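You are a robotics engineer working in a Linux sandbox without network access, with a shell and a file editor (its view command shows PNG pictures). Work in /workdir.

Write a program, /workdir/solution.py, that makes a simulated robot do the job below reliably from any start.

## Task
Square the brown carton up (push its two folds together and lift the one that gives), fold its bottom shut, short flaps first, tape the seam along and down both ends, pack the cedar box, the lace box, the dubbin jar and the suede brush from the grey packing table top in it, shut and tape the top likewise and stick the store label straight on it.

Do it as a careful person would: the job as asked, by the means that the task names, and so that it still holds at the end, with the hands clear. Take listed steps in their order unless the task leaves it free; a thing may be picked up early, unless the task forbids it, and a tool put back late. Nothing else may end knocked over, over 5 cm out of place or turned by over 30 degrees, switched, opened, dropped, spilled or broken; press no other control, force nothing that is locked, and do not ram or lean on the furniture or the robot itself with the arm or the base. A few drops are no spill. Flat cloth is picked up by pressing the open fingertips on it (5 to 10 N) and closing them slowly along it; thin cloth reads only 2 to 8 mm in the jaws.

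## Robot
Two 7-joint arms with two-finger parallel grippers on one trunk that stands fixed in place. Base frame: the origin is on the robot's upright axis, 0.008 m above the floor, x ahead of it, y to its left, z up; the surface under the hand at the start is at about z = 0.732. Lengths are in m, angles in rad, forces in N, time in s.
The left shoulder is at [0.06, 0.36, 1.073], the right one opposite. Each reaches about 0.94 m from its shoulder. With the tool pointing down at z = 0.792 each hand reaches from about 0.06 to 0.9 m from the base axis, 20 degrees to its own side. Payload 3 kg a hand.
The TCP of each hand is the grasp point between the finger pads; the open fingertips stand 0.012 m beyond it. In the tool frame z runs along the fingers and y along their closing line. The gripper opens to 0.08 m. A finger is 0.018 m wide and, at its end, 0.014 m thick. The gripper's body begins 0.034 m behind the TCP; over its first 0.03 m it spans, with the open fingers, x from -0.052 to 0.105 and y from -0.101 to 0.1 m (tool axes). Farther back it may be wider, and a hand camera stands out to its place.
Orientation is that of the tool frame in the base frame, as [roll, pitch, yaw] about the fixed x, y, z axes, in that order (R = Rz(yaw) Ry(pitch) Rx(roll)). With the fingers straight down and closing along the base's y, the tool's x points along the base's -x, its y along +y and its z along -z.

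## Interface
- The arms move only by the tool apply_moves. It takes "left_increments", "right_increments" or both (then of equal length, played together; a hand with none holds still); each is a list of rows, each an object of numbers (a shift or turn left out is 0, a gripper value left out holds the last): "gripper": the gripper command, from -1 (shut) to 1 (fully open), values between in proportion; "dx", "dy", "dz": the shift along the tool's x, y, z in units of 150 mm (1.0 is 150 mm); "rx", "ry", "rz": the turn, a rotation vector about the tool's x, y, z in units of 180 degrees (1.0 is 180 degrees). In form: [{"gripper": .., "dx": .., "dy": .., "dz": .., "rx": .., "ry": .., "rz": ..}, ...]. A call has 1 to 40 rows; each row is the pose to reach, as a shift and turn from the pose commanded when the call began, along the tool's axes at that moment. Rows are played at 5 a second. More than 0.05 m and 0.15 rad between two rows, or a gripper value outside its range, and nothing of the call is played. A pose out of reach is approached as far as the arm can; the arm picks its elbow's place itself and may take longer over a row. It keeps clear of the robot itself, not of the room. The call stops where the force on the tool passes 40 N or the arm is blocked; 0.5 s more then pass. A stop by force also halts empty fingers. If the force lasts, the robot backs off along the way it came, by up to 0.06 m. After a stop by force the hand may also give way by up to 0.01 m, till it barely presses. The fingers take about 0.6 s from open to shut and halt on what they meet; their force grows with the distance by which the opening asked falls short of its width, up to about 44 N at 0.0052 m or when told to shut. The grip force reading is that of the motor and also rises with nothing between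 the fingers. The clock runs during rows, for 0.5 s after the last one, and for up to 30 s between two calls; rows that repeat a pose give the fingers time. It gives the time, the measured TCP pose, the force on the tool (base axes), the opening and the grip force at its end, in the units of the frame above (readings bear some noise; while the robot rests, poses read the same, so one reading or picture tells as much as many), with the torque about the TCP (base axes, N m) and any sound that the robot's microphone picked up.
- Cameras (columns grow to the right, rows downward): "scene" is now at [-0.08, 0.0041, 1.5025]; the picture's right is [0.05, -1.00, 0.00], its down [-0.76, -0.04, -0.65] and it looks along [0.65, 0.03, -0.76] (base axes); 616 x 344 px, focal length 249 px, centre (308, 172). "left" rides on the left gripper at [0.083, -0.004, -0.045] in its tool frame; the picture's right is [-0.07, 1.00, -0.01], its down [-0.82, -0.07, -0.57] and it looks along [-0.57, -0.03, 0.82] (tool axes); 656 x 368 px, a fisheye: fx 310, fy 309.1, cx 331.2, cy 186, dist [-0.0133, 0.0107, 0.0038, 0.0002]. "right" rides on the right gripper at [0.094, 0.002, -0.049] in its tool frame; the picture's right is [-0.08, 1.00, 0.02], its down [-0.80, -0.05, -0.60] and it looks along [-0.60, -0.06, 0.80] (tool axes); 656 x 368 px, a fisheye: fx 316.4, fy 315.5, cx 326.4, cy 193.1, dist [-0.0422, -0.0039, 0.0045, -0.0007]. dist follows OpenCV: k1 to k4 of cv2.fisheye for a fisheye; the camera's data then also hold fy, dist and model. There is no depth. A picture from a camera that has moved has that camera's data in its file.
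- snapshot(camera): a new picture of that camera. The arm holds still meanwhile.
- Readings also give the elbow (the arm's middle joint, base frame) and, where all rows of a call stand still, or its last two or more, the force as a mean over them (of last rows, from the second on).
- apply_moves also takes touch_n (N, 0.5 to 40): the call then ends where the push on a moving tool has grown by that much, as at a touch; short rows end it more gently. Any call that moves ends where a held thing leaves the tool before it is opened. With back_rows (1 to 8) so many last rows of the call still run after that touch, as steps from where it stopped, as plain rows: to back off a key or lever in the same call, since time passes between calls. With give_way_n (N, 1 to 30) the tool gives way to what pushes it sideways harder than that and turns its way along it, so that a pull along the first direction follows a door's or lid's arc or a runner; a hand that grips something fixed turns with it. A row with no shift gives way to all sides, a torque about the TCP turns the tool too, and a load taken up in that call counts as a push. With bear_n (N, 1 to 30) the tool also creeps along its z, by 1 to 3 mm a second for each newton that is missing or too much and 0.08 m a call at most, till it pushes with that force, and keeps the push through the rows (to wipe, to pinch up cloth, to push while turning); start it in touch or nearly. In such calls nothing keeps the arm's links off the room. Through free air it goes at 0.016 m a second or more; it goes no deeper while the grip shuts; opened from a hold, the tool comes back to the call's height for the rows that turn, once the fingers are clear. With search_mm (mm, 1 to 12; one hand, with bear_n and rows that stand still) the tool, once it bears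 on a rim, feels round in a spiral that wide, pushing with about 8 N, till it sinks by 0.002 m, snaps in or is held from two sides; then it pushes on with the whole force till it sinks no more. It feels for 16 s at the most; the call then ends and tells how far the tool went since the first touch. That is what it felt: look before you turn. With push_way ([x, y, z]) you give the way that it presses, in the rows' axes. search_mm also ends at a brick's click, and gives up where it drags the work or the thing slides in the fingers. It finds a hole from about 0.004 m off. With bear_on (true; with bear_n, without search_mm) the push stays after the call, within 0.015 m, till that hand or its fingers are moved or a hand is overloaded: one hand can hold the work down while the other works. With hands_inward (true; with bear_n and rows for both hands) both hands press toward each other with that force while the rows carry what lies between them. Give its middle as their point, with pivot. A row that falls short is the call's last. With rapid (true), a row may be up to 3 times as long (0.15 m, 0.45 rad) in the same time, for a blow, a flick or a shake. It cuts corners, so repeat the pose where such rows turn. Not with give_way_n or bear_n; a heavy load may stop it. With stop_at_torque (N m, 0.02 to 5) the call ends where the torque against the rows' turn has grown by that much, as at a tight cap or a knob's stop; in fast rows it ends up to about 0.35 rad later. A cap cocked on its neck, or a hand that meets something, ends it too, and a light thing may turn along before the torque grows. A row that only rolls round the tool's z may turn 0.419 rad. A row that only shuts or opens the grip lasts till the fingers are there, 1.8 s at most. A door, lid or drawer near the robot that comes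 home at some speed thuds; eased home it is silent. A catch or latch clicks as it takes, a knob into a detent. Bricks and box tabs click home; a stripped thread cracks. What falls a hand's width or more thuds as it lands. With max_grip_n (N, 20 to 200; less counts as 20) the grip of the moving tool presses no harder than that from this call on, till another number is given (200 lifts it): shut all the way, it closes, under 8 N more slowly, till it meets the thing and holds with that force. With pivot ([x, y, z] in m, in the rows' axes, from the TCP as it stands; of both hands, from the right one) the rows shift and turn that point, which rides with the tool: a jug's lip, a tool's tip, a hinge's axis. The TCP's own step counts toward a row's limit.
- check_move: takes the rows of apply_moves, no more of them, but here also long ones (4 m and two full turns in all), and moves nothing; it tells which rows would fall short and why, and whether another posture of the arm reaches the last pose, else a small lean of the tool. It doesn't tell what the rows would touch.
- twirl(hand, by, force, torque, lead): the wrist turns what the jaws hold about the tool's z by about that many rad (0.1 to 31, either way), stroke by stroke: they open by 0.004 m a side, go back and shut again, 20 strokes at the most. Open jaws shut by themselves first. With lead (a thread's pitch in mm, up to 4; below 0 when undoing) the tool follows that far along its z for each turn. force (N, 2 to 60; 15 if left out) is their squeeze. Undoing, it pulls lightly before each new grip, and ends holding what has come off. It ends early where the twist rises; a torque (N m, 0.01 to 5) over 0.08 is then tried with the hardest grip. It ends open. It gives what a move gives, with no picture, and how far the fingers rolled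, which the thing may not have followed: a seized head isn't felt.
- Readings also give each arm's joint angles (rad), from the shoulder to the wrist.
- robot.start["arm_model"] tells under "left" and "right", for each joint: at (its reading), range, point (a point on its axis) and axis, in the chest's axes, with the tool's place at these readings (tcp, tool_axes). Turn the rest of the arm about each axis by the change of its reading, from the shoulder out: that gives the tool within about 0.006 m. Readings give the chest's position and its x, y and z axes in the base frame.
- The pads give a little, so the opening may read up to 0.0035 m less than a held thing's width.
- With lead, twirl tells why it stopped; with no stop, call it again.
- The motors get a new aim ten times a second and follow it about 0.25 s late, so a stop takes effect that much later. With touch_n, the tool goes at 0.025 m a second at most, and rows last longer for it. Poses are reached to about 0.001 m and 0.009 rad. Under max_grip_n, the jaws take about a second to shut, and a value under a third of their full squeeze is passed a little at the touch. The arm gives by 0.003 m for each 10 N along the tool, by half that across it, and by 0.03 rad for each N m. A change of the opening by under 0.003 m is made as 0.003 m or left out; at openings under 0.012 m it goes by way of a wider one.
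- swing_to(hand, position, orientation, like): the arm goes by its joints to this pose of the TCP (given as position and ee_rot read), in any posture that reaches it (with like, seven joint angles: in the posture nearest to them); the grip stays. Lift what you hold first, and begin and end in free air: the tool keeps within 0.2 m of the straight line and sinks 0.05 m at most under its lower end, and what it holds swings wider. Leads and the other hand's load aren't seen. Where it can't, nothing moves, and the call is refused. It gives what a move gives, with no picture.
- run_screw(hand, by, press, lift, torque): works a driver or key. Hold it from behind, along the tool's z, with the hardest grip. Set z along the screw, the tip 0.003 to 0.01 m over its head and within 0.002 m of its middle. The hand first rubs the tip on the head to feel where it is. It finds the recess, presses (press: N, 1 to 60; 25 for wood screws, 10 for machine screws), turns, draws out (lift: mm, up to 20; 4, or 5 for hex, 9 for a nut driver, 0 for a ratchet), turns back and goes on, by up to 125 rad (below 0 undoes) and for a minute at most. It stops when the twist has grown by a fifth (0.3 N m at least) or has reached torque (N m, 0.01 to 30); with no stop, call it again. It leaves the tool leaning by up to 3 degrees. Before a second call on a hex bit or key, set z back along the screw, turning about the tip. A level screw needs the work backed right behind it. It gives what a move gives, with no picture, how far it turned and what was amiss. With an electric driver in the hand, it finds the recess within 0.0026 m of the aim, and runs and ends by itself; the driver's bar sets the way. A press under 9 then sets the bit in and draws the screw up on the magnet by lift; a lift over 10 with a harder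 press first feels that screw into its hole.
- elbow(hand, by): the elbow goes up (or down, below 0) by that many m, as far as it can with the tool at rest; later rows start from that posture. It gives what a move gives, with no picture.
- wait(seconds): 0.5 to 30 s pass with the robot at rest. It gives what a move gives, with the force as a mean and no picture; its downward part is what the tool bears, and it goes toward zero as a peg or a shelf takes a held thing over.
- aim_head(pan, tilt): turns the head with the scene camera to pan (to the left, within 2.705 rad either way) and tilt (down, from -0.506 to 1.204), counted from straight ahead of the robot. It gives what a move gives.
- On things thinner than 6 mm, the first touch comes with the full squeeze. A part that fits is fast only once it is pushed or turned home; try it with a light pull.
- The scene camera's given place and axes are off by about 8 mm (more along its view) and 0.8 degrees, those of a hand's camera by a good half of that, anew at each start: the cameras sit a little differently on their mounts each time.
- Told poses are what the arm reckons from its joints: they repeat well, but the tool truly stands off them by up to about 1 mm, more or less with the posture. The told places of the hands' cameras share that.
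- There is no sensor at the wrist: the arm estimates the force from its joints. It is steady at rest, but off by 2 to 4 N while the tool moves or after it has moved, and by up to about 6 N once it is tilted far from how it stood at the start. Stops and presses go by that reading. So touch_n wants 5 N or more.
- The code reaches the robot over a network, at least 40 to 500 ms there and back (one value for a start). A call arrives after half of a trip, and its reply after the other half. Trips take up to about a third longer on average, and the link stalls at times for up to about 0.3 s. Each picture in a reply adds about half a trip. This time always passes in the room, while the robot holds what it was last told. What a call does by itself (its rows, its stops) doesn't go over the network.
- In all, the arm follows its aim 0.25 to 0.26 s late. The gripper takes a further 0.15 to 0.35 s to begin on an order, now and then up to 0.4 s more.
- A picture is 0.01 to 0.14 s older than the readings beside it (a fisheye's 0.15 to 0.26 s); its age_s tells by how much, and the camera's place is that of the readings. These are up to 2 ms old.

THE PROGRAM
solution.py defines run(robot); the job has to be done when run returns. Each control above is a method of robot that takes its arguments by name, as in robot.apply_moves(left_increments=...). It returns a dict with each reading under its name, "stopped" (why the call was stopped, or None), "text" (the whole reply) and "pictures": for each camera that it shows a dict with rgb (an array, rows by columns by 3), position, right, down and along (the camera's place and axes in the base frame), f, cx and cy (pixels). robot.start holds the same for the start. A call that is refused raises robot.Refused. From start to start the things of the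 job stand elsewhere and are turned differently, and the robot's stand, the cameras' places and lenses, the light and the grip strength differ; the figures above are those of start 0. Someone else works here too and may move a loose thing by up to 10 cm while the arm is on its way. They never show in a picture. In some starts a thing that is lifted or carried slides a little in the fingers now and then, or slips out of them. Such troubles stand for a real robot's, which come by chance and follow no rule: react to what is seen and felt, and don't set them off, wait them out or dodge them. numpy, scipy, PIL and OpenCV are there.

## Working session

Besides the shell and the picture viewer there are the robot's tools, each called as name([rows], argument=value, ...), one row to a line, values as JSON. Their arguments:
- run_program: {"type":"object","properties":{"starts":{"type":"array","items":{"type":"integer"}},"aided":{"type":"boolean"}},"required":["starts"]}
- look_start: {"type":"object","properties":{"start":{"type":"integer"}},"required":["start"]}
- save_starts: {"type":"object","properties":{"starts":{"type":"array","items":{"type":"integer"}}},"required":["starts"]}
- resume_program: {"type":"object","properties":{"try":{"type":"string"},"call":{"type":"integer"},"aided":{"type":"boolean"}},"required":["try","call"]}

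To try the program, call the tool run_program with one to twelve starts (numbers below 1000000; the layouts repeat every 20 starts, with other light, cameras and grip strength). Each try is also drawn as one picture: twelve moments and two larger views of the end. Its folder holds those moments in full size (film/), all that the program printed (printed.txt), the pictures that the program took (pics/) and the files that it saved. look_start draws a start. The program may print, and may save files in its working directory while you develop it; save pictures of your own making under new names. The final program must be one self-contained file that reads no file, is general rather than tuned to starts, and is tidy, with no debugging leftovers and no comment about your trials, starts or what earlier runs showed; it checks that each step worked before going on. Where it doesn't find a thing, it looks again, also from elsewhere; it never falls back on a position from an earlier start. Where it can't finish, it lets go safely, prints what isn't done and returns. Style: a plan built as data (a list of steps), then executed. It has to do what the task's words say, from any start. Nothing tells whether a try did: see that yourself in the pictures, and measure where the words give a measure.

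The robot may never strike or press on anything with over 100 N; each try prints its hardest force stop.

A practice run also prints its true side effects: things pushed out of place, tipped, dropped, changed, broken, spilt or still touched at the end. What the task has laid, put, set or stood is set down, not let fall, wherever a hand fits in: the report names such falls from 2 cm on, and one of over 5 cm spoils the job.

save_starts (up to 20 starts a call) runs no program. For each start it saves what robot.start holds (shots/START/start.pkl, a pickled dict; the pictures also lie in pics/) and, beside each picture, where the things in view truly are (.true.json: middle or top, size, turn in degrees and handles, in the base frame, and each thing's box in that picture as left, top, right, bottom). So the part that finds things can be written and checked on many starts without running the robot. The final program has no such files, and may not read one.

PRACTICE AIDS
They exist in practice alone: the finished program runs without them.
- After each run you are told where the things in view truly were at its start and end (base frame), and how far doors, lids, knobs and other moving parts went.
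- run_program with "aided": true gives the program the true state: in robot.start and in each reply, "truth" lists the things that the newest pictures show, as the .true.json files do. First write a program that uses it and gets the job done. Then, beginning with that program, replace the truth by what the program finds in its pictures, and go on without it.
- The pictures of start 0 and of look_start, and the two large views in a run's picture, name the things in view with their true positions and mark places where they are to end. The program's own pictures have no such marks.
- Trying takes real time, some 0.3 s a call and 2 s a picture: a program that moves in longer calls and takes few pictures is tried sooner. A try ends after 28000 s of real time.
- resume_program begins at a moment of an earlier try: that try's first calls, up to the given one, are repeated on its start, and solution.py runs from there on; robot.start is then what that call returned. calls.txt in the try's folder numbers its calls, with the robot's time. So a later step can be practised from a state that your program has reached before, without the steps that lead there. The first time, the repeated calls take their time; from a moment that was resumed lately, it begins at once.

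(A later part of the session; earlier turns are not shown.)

```bash
cd /workdir && cat dev/g8.py && cat dev/ed.py
```

```text
"""benchmark of the fallen-gun finder: g8.py make | g8.py neutral lenient"""
exec(open('/workdir/dev/g5.py').read().split("if __name__")[0])
import re, time, multiprocessing as mp
LK = []
def log(*a): LK.append(a[1])
def cases():
    out = []
    for d in sorted(glob.glob('/workdir/runs/11[78]_*')):
        run = os.path.basename(d); R = recs(run); b = bench_of(run); lines = open(d + '/log.txt').read().splitlines(); last = None
        for i, l in enumerate(lines):
            m = re.match(r'CARTON on flaps \[(.*?)\] (\S+) \S+ \[(.*?)\]', l)
            if m: carton = Carton(Place([*map(float, m.group(1).split()), b.work.origin[2]], float(m.group(2))), 'on flaps', 88, tuple(map(float, m.group(3).split())))
            if l.startswith('FALLEN ('):
                centre, yaw, tilt, call = eval(l[l.index(') [[') + 2:]); tilt = tilt or 0
                c = max(int(re.match(r'  #(\d+)', x).group(1)) for x in lines[i-6:i] if re.search(' L19(58|62) ', x)) + 1
                r = [x for x in R if x['call'] <= c]; near = b.work.local(np.array(centre))[1] > -0.17
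                if c - call < 3 and (near or tilt > 20) and (last is None or np.linalg.norm(np.subtract(centre, last)) > 0.06):
                    last = centre; out.append((run, c, vs(run, r[-6:]), b.things['table'], carton, centre, tilt))
    R = {r['call']: r for r in frecs('/workdir/runs/119_start166/pics')}; table = Place((0.4, -0.05, 0.736), 14); carton = Carton(Place((0.536, 0.13, 0.736), 5), 'upright', 88, HALF_SHUT)
    for calls, centre, tilt in (((472, 473, 474, 476, 477, 480), (0.706, 0.075, 0.789), 85), ((504, 505, 506, 508, 509, 512), (0.706, 0.075, 0.789), 85), ((532, 533, 534, 540, 542, 541), (0.70, 0.11, 0.765), 0)):
        out.append(('119_166', calls[-1], views([R[k] for k in (2, 3, 4, *calls)])[3:], table, carton, centre, tilt))
    return out
C = cases()
def one(i):
    run, c, V, table, carton, centre, tilt = C[i]; res = []
    for v in (V[:3], [V[0], V[1], V[3], V[5]]):
        t = time.time(); g = find_fallen_gun(v, table, carton)
        res.append((round(1000 * np.linalg.norm(g.world([0, 0, 0.029]) - centre)), round(np.degrees(np.arccos(g.R[2, 2])) - tilt), float(LK[-1])) if g else (999, 0, float(LK[-1])))
    return (run[2:3] + run[-3:], c, tilt, *res, round(time.time() - t, 1))
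sel = range(len(C))[eval('slice(%s)' % sys.argv[1])]; exec(' '.join(sys.argv[2:]))
with mp.Pool(2) as p: O = p.map(one, sel, 1)
print(len(O), 'of', len(C), 'wide bad', sum(o[3][0] > 80 for o in O), 'time', np.mean([o[-1] for o in O]), 'median', np.median([o[4][0] for o in O]), 'least', sorted(o[4][2] for o in O)[:4])
for o in O:
    if o[4][0] > 12 or abs(o[4][1]) > 10 or o[3][0] > 80 or '166' in o[0]: print(o)

import glob
def _f(f): return glob.glob(f'/workdir/src/{f}*')[0] if f[:2].isdigit() else f
def sub(f, a, b, every=False):
    f = _f(f); s = open(f).read(); assert s.count(a) == 1 or every and s.count(a), (f, a, s.count(a)); open(f, 'w').write(s.replace(a, b))
def between(f, a, b, new):
    f = _f(f); s = open(f).read(); i = s.index(a); j = s.index(b, i + 1) if b else len(s); open(f, 'w').write(s[:i] + new + s[j:])
```

```bash
cd /workdir && sed -n 1,400p src/60_steps.py
```

```text
# ---------------------------------------------------------------- the steps

def calibrate(bench, views, flat, height_doubt, spans):
    """Fit the flat carton's place and the cameras' errors to each other."""
    fit = fit_outline(views, lambda v: Place(v[:3], v[3]).put(KINDS['flat carton'].solids), flat.values,
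                      [0.03, 0.03, height_doubt, 5], 'tan', spans=spans, loose=list(bench.cameras.values()))
    expect(fit.agreement > 0.6, 'the views of the flat carton do not agree')
    return Place(fit.values[:3], fit.values[3])


def slot_depth(views, flat):
    """How clearly the slots between the upper flaps show where they would be, away from the fold that gives."""
    across = flat.world(lattice(np.arange(-0.047, -0.022, 0.002),
                                [-0.11, -0.095, -0.08, 0.08, 0.095, 0.11], FLAT_THICKNESS))
    return sum(np.ptp(sample(view.contrast('white'), view.pixels(across)).mean(1)) for view in views)


def survey(bench):
    arms = bench.arms
    for wide in bench.overviews():
        flat = find('flat carton', wide, Place((0.6, 0, TABLE_HEIGHT), -90), (0.32, 0.5), agreement=0)
        if flat:
            break
    expect(flat, 'the flat carton is nowhere to be seen')
    facing, close = Place(flat.origin, heading(flat.origin)), []
    arms.both([Pose(facing(-0.04, 0.17 * side, 0.3), leaning(-side * facing.s, 5, side * facing.s))
               for side in (1, -1)], hold=1)
    close += bench.look(*HANDS)
    arms.both([Pose(facing(-0.1, 0.135 * side, 0.27), pointing(-Z, -facing.e)) for side in (1, -1)], hold=1)
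    close += bench.look(*HANDS)
    flat = calibrate(bench, wide + close, flat, 0.015, (0.03, 0.02, 0.012, 0.006, 0.003))
    flat = max(flat, flat.shifted(turn=180), key=lambda place: slot_depth(close, place))

    feeling = fingertip(flat(z=FLAT_THICKNESS), pointing(-Z, -facing.e), 0)
    arms.both((feeling.moved(0.12 * Z), watching('right', flat)))
    arms.move('left', feeling.moved(0.012 * Z), step=0.02)
    expect(arms.move('left', feeling.moved(-0.012 * Z), step=0.002, touch_n=6),
           'the carton is not felt where it is seen')
    arms.bear('left', 8)
    height = arms.pose('left').p[2] - TIP - FLAT_THICKNESS - 0.002
    bench.rise('left')
    flat = calibrate(bench, wide + close, Place([*flat.origin[:2], height], flat.yaw), 0.0001, (0.006, 0.003, 0.002))

    table = bench.find_fixture('table', wide, Place((0.4, 0, height), 0), (0.25, 0.4))
    bench.things, bench.carton = {'table': table}, Carton(flat, 'lying', FLAT_ANGLE)
    for name, e, s, reach in (('blue store box', 0.59, 0.41, 0.09), ('green store box', 0.59, -0.41, 0.09),
                              ('leaflet', 0.47, 0, 0.2)):
        bench.things[name] = bench.find_fixture(name, wide, table.shifted(e, s), (reach, reach))
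    for name in ('tape gun', 'label', *GOODS):
        expect(bench.find(name, wide + close, agreement=0.48) or bench.seek(name, HANDS),
               f'the {name} is nowhere to be seen')


def pick_up(bench, hand, name, hold, heights, widths, force):
    """Take a thing at the pose hold(place), looking at it from each of the heights on the way down."""
    arms = bench.arms
    for _ in range(4):
        pose = hold(bench.hover(hand, name, hold, heights))
        arms.move(hand, pose.moved(0.035 * Z))
        if not arms.move(hand, pose, step=0.005, touch_n=12):
            if widths[0] < arms.shut(hand, force) < widths[1]:
                return pose
            arms.release(hand, pose.width)
        bench.rise(hand)
    raise Trouble(f'the fingers do not get hold of the {name}')


def take(bench, name, grip):
    """Pick one of the goods up with the left hand; grip(place) tells the turn and lean of the hand."""
    width = GOODS[name].size[1]
    widths = (width - 0.008, width + 0.004)

    def hold(place):
        pose = gripping(name, place, *grip(place))
        expect(ease('left', pose, bench.solids_round(name)) > -0.003, f'the hand has no room at the {name}')
        return pose

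    bench.arms.move('right', lookout('right'))
    pose = pick_up(bench, 'left', name, hold, (0.12, 0.05), widths, 20)
    bench.arms.holds['left'] = Hold(widths[0], lambda: (bench.rise('left'), set_down(bench, 'left', pose)))


def set_down(bench, hand, pose, height=0.25):
    """Carry what a hand holds to a pose on the table, coming from that height, and let go."""
    arms = bench.arms
    arms.move(hand, within_reach(hand, pose.moved(height * Z).jaws(0)), pose.moved(0.035 * Z).jaws(0), step=0.03)
    arms.move(hand, pose.jaws(0), step=0.003, touch_n=9)
    arms.release(hand, pose.width)
    bench.rise(hand)


def lay_down(bench, hand):
    """Lower what a hand holds onto whatever is under it, and let go."""
    arms = bench.arms
    if arms.holds[hand]:
        with contextlib.suppress(Trouble):
            arms.shift(hand, (0.03 - bench.things['table'].local(arms.aim[hand].p)[2]) * Z, step=0.005, touch_n=8)
            arms.release(hand, JAW_LIMIT)
            bench.rise(hand)


def carry(bench, name, spot, grip):
    height = 0.065 if bench.carton.stance == 'lying' else 0.22
    take(bench, name, lambda place: grip)
    bench.arms.move('left', within_reach('left', bench.arms.aim['left'].moved(height * Z)), step=0.025)
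    set_down(bench, 'left', gripping(name, spot, *grip), height)
    bench.find_again('left', name, spot)


def stroke(bench, hand, start, shift):
    """Set the fingertips down at a pose, and shift them while they bear on what is under them."""
    arms = bench.arms
    bench.descend(hand, start.moved(0.03 * Z), hold=2)
    arms.move(hand, start.moved(0.001 * Z), step=0.003, touch_n=8)
    arms.move(hand, *[arms.aim[hand]] * 6, arms.aim[hand].moved(shift),
              step=0.006, bear_n={'left': 7, 'right': 10}[hand])
    bench.rise(hand)


def top_of(name, place):
    return place.shifted(z=GOODS[name].size[2])


def drag(bench, name, shift, R):
    place = bench.hover('left', name, lambda place: dragging(top_of(name, place), R), (0.12, 0.05))
    stroke(bench, 'left', dragging(top_of(name, place), R), shift)
    bench.find_again('left', name, place.moved(shift))


def move_aside(bench, names, room):
    """Bring one of these goods to a better spot, if there is any. Tells whether there was."""
    things = bench.things

    def way_to_drag(name):
        place, solids = things[name], bench.solids_round(name)
        if possible_grips(name, place, solids, 0.003):
            return None
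        return choose_drag('left', top_of(name, place), place.world(wireframe(KINDS[name].solids)), solids,
                           lambda shift: possible_grips(name, place.moved(shift), solids, 0.015))

    carries = ((carry, name, choose_parking(things, name, bench.solids_round(name), room, bench.work, margin))
               for margin in (0.012, 0.003) for name in names)
    drags = ((drag, name, way_to_drag(name)) for name in names)
    for move, name, way in itertools.chain(carries, drags):
        if way:
            move(bench, name, *way)
            return True
    return False


def make_room(bench):
    things = bench.things
    bench.work = choose_work_place(things)
    bench.squaring = choose_squaring_place(things, bench.carton.place, bench.work)
    room = room_needed(bench.carton.place, bench.squaring, bench.work)
    for _ in range(3 * len(GOODS)):
        if not move_aside(bench, [name for name in GOODS if not can_stay(things, name, room, bench.work)], room):
            break


def slide_carton(bench):
    """Two fingertips press on the flat carton and slide it to where there is room at both folds."""
    arms, goal, flat = bench.arms, bench.squaring, bench.see_carton().place
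    for _ in range(7):
        if flat.near(goal, 0.008, 3):
            return
        path = [place for place in sliding_path(flat, goal, 13) if abs(wrap(place.yaw - flat.yaw)) < 62]
        hold = sliding_hold(path)
        arms.both(sliding(flat, hold, 0.08), sliding(flat, hold, 0.012))
        arms.both(sliding(flat, hold, 0.001), step=0.003)
        arms.both(*[sliding(place, hold, 0.001) for place in path[:1] * 6 + path],
                  step=0.012, turn=0.05, hold=1, bear_n=8)
        bench.rise(*HANDS)
        flat = bench.see_carton({'place': path[-1]}, {}).place
    raise Trouble('the flat carton does not slide into place')


def square_up(bench):
    """Push the folds together, lift the one that gives, and bend the creases past square to keep the carton open."""
    arms, tube = bench.arms, lying_place(bench.work)
    carton = bench.see_carton({'angle': FLAT_ANGLE}, {'angle': 25}, {'angle': 55}, {'angle': 66, 'place': tube})
    start, bite = (FLAT_ANGLE, next(bench.bites)) if carton.angle < 4.5 else (carton.angle, -0.001)
    flat, end = carton.place.shifted(SHORT * (1 - cos(start)) / 2), tube.shifted(0.035)
    squeeze = np.interp(start, [2, 13, 45], [0.01, 0.009, 0.002])
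    arms.both(prising(flat, start, -0.03, 0.14), prising(flat, start, -0.022, 0.03))
    arms.both(prising(flat, start, -0.02, 0.005), step=0.005)
    arms.both(prising(flat, start, -0.014, 0, bite), prising(flat, start, squeeze, 0, bite), step=0.002, hold=1)
    stages = [stage for stage in ((6, 0.011), (13, 0.009), (20, 0.006), (28, 0.004)) if stage[0] > start]
    arms.both(*[prising(flat, *stage, 0, bite) for stage in [(start, squeeze), *stages]], step=0.005, hold=2)
    if (arms.force('right') - arms.force('left')) @ flat.e / 2 > 15:
        arms.both(prising(flat, start, squeeze, 0, bite), prising(flat, start, -0.02, 0.002), step=0.005)
        raise Trouble('the fold does not give')
    arms.both(prising(flat, max(start, 45), 0.003), *[overbending(flat, *stage) for stage in OVERBENDING],
              step=0.008, hold=1)
    arms.both(*[overbending(flat.toward(end, share), *CARRYING) for share in np.linspace(0, 1, 10)],
              step=0.01, turn=0.05)
    arms.both(*[overbending(end, *stage) for stage in EASING], step=0.008)
    arms.both([arms.aim[hand].moved(0.01 * Z + out * end.e) for hand, out in zip(HANDS, (-0.02, 0.065))], step=0.008)
    bench.rise(*HANDS)
    carton = bench.see_carton({'angle': 66, 'place': tube}, {})
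    expect(carton.angle > 48, 'the carton does not stay open')
    expect(carton.place.near(tube, 0.05, 20), 'the carton slipped')


def stand_on_top(bench):
    """Stand the open carton up by one of its bottom flaps."""
    arms, stand = bench.arms, bench.work.shifted(turn=CROSSWISE)
    standing = {'stance': 'on flaps', 'angle': 69, 'place': stand}
    carton = bench.see_carton({}, standing)
    if carton.stance == 'lying':
        tube, height = carton.place, SHORT * sin(carton.angle) + BOARD
        pinch = upending(tube, height, 0, 0, width=0.04)
        arms.move('left', lookout('left', 0.1, -0.15))
        arms.move('right', Pose(pinch.p + 0.09 * Z - 0.05 * tube.s, rot(-tube.e, 35) @ pinch.R, 0.04),
                  pinch.moved(-0.042 * tube.s))
        arms.move('right', pinch, step=0.012)
        arms.pinch_flap('right')
        arms.move('right', *[upending(tube.toward(stand, angle / 90), height, angle, 0.012 + 0.055 * ramp(angle, 0, 40))
                             for angle in range(0, 91, 10)], upending(stand, height, 90, 0.012), step=0.015)
        arms.move('right', upending(stand, height, 90, 0), step=0.003, hold=1)
        arms.release('right', 0.04)
        arms.move('right', upending(stand, height, 90, 0.02, 0.04),
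                  upending(stand.shifted(s=-0.01), height, 90, 0.04, 0.04))
        expect(bench.see_carton(standing, {}).stance == 'on flaps', 'the carton does not stand')


def crease_bottom_short_flaps(bench):
    arms, rim = bench.arms, bench.see_carton().rim
    arms.both(on_bottom_short_flaps(rim, 0, 0.04, 0.08), on_bottom_short_flaps(rim, 0, 0.015))
    arms.both(*[on_bottom_short_flaps(rim, angle) for angle in (*range(0, 120, 15), 119, 119, *range(105, 29, -15))],
              step=0.01)
    arms.both(on_bottom_short_flaps(rim, 0, 0.02), on_bottom_short_flaps(rim, 0, 0.04, 0.08))
    carton = bench.see_carton({'angle': 87, 'flaps': SHORTS_IN}, {'angle': 75, 'flaps': SHORTS_IN})
    expect(carton.angle > 81, 'the short flaps do not hold the carton square')


def turn_lengthwise(bench):
    """Carry the standing carton to the work place by a long flap."""
    arms, start = bench.arms, bench.see_carton({}, {'place': bench.work}).place

    def pinch(place, up, width):
        return Pose(place(0, -(SHORT + BOARD) / 2, RIM_ON_FLAPS + FLAP - 0.02 + up), pointing(-Z, place.e), width)

    arms.move('right', pinch(start, 0.08, 0.04), pinch(start, 0.04, 0.04))
    arms.move('right', pinch(start, 0, 0.04), step=0.012)
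    arms.pinch_flap('right')
    arms.move('right', *[pinch(start.toward(bench.work, share), 0.015, 0) for share in np.linspace(0, 1, 8)],
              step=0.015, turn=0.1)
    arms.move('right', pinch(bench.work, 0, 0), step=0.003, hold=1)
    arms.release('right', 0.03)
    arms.shift('right', 0.07 * Z)
    place = bench.see_carton({'place': bench.work, 'flaps': SHORTS_IN}).place
    expect(place.near(bench.work, 0.025, 8), 'the carton is not at the work place')


def carton_at_work_place(bench, *guesses):
    """Measure the carton; if it has been pushed off the work place, carry it back between both hands first."""
    arms, carton = bench.arms, bench.see_carton(*guesses)
    if carton.place.near(bench.work, 0.028, 10) or min(carton.flaps) < -20:
        return carton
    hold = (180, 0.088) if carton.stance == 'upright' else (0, 0.025)
    above = [within_reach(hand, pose) for hand, pose in zip(HANDS, clamping(carton.place, *hold, -0.06, 0.15))]
    arms.both(above, clamping(carton.place, *hold, -0.015, 0), step=0.03)
    arms.both(*[clamping(carton.place, *hold, 0.0045, lift) for lift in (0, 0.006)],
              *[clamping(bench.work, *hold, *stage) for stage in ((0.0045, 0.006), (0.0045, 0), (-0.015, 0))],
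              step=0.003, turn=0.03)
    arms.both(clamping(bench.work, *hold, -0.025, 0.02), clamping(bench.work, *hold, -0.06, 0.15))
    return bench.see_carton({'place': bench.work})


def crease_top_short_flaps(bench):
    creased = {'flaps': SPREAD_SHORTS_IN}
    arms, rim = bench.arms, bench.see_carton({}, creased).rim
    arms.both(on_top_short_flaps(rim, 0, 0.02, 0.1), on_top_short_flaps(rim, 0, 0.018))
    arms.both(*[on_top_short_flaps(rim, angle) for angle in (0, 10, 20, *range(30, 120, 15), 119, 119, 90, 65, 45)],
              step=0.01)
    arms.both(on_top_short_flaps(rim, 45, up=0.1))
    expect(min(bench.see_carton(creased, {}).flaps[1::2]) > 45, 'a short flap springs back too far')


def fold_long_flaps(bench):
    """The left hand keeps the short flaps down till the first long flap is over them, then folds the second."""
    arms, carton = bench.arms, carton_at_work_place(bench, {}, {'flaps': HALF_SHUT})
    rim, empty = carton.rim, carton.stance == 'on flaps'
    angles = [-10, 0, 12, 24, 36, 48] if empty else [-80, -60, -45, -30, -15, 0, 15, 30, 48]

    def on_flap_at(hand, angle, up=0.0):
        return on_long_flap(rim, hand, angle, up, by_edge=empty)

    arms.both((holding_short_flaps(rim, 0.12), on_flap_at('right', angles[0], 0.06 if empty else 0.14)),
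              (holding_short_flaps(rim, 0.06), on_flap_at('right', angles[0], 0.015 if empty else 0.03)))
    arms.move('left', holding_short_flaps(rim, 0), step=0.01, hold=1)
    arms.move('right', *[on_flap_at('right', angle) for angle in angles[1:]], step=0.008, hold=1)
    arms.move('left', holding_short_flaps(rim, 0.115), holding_short_flaps(rim, 0.13).moved(0.08 * rim.s), step=0.02)
    arms.move('right', *[on_flap_at('right', angle) for angle in (57, 68, 79, 90)],
              on_flap_at('right', 90, -0.003), step=0.008, hold=1)
    arms.bear('right', 14)
    arms.move('left', on_flap_at('left', angles[0], 0.05 if empty else 0.12),
              on_flap_at('left', angles[0], 0.015 if empty else 0.03))
    arms.move('left', *[on_flap_at('left', angle) for angle in (*angles[1:], 60, 75, 90)],
              on_flap_at('left', 90, -0.004), step=0.01, hold=3)
    arms.both(*[[on_flap_at(hand, angle) for hand in HANDS] for angle in (75, 60, 45, 30, 15)], step=0.012)
    arms.both([on_flap_at(hand, 0, 0.03) for hand in HANDS])
    arms.settle(*HANDS)
    expect(min(bench.see_carton({'flaps': HALF_SHUT}, {}).flaps[::2]) > 25, 'a long flap springs back too far')


def fetch_gun(bench):
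    """Take the gun by its handle, with a finger braced against the roll, and rear it up. Returns its seat."""
    arms, things = bench.arms, bench.things
    feeder = solids_of(things, ['label'])

    def seat_at(place):
        gap = min(clearance(rearing_gun(spot.shifted(e), 0).world(hand_points(0.05)), feeder)
                  for spot in (place, bench.gun_place or place) for e in (-0.017, 0.004))
        return GUN_SEAT if gap > 0.006 else HIGH_GUN_SEAT

    def behind_roll(place):
        return rearing_gun(place.shifted(-0.017), 0, seat_at(place)).jaws(0.05)

    pick_up(bench, 'right', 'tape gun', behind_roll, (0.2, 0.1), (0.015, 0.03), 200)
    seat, place = seat_at(things['tape gun']), things['tape gun'].shifted(0.004)
    bench.gun_place = bench.gun_place or things['tape gun']
    arms.release('right', 0.027)
    arms.move('right', rearing_gun(place, 0, seat), step=0.003, touch_n=15)
    arms.shut('right')
    arms.holds['right'] = Hold(0.015, lambda: (bench.rise('right', height=0.44), return_gun(bench, seat)))
    arms.move('right', *[rearing_gun(place, share, seat) for share in np.linspace(0.1, 1, 10)], step=0.015, turn=0.1)
    return seat


def lower_gun(arms, pose):
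    """Bring the hanging gun down to a pose. Tells by how much it meets something too early, as when it has slid."""
    arms.move('right', pose.moved(0.135 * Z), hold=1)
    touched = arms.move('right', pose, step=0.005, touch_n=8)
    return arms.pose('right').p[2] - pose.p[2] if touched else 0


def return_gun(bench, seat):
    arms, place = bench.arms, bench.gun_place
    early = lower_gun(arms, rearing_gun(place, 1, seat))
    seat = (seat[0] - (early + 0.003) * (early > 0.002), seat[1])
    arms.move('right', *[rearing_gun(place, share, seat) for share in np.linspace(1, 0.02, 11)], step=0.012, turn=0.1)
    arms.move('right', rearing_gun(place, 0, seat), step=0.002, touch_n=10)
    arms.release('right', 0.05)
    bench.things['tape gun'], bench.gun_place = place, None
    arms.shift('right', -0.01 * place.e)
    bench.rise('right')


def see_fallen_gun(bench):
    """Find the gun wherever it has fallen, and measure its pose from close by."""
    table, carton = bench.things['table'], bench.carton
    behind_carton = (bench.watch(carton.place.shifted(e)) for e in (0.18, 0.26))
    for wide in itertools.chain(bench.overviews(), behind_carton):
        for name in ('leaflet', 'label'):      # the gun may have knocked them aside
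            bench.find(name, wide, near=bench.things[name])
        gun = find_fallen_gun(wide, table, carton)
        if gun:
            place, leftward = Place(gun.p, 0), bench.work.local(gun.p)[1]
            hand, other = HANDS if leftward > 0.05 else HANDS[::-1]
            close = bench.watch(place, HANDS if abs(leftward) < 0.18 else [hand])[:-1]
            bench.arms.move(other, lookout(other))
            bench.arms.move(hand, within_reach(hand, Pose(place(-0.07, 0, 0.32), upright(180))), hold=1)
            gun = find_fallen_gun(wide[:2] + close + bench.look(hand), table, carton)
            bench.park(hand)
        log('FALLEN', gun and (gun.world([0, 0, 0.029]), round(heading(gun.R[:, 0])), gun.R[2].round(2)), [TRUE.get('red tape gun', {}).get(k) for k in ('centre', 'yaw', 'tilt', 'call')])  # DEV
        if gun:
            return gun
    raise Trouble('the tape gun is nowhere to be seen')


def grip_fallen_gun(bench, hand, grip, force, widths):
    arms = bench.arms
    bench.descend(hand, grip.moved(-0.055 * grip.R[:, 2]))
    arms.move(hand, grip, step=0.005, touch_n=10)
    expect(widths[0] < arms.shut(hand, force) < widths[1], 'the fingers do not get hold of the tape gun')
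    arms.holds[hand] = Hold(widths[0], lambda: lay_down(bench, hand))


def put_gun_down(bench, hand, pose):
    arms = bench.arms
    arms.move(hand, pose, step=0.004, touch_n=10)
    arms.release(hand, pose.width)
    arms.shift(hand, -0.06 * pose.R[:, 2], step=0.008)
    bench.rise(hand)


def carry_gun(bench, hand, grip, put, lift):
    """Take the fallen gun to another place in a firm grip."""
    grip_fallen_gun(bench, hand, grip, 200, (grip.width - 0.04, grip.width - 0.012))
    way = (grip.moved(0.02 * Z), grip.moved(lift * Z), put.moved(lift * Z), put.moved(0.03 * Z))
    bench.arms.move(hand, *[within_reach(hand, pose) for pose in way[:3]], step=0.015); hang(bench); way = way[3:]  # DEV
    bench.arms.move(hand, *[within_reach(hand, pose) for pose in way], step=0.015)
    put_gun_down(bench, hand, put.moved(-0.003 * Z))


def swing_gun(bench, landing, place, side, lean):
    """Lift the fallen gun by its handle's end till it hangs, and lay it down with its nose away from the camera.
```

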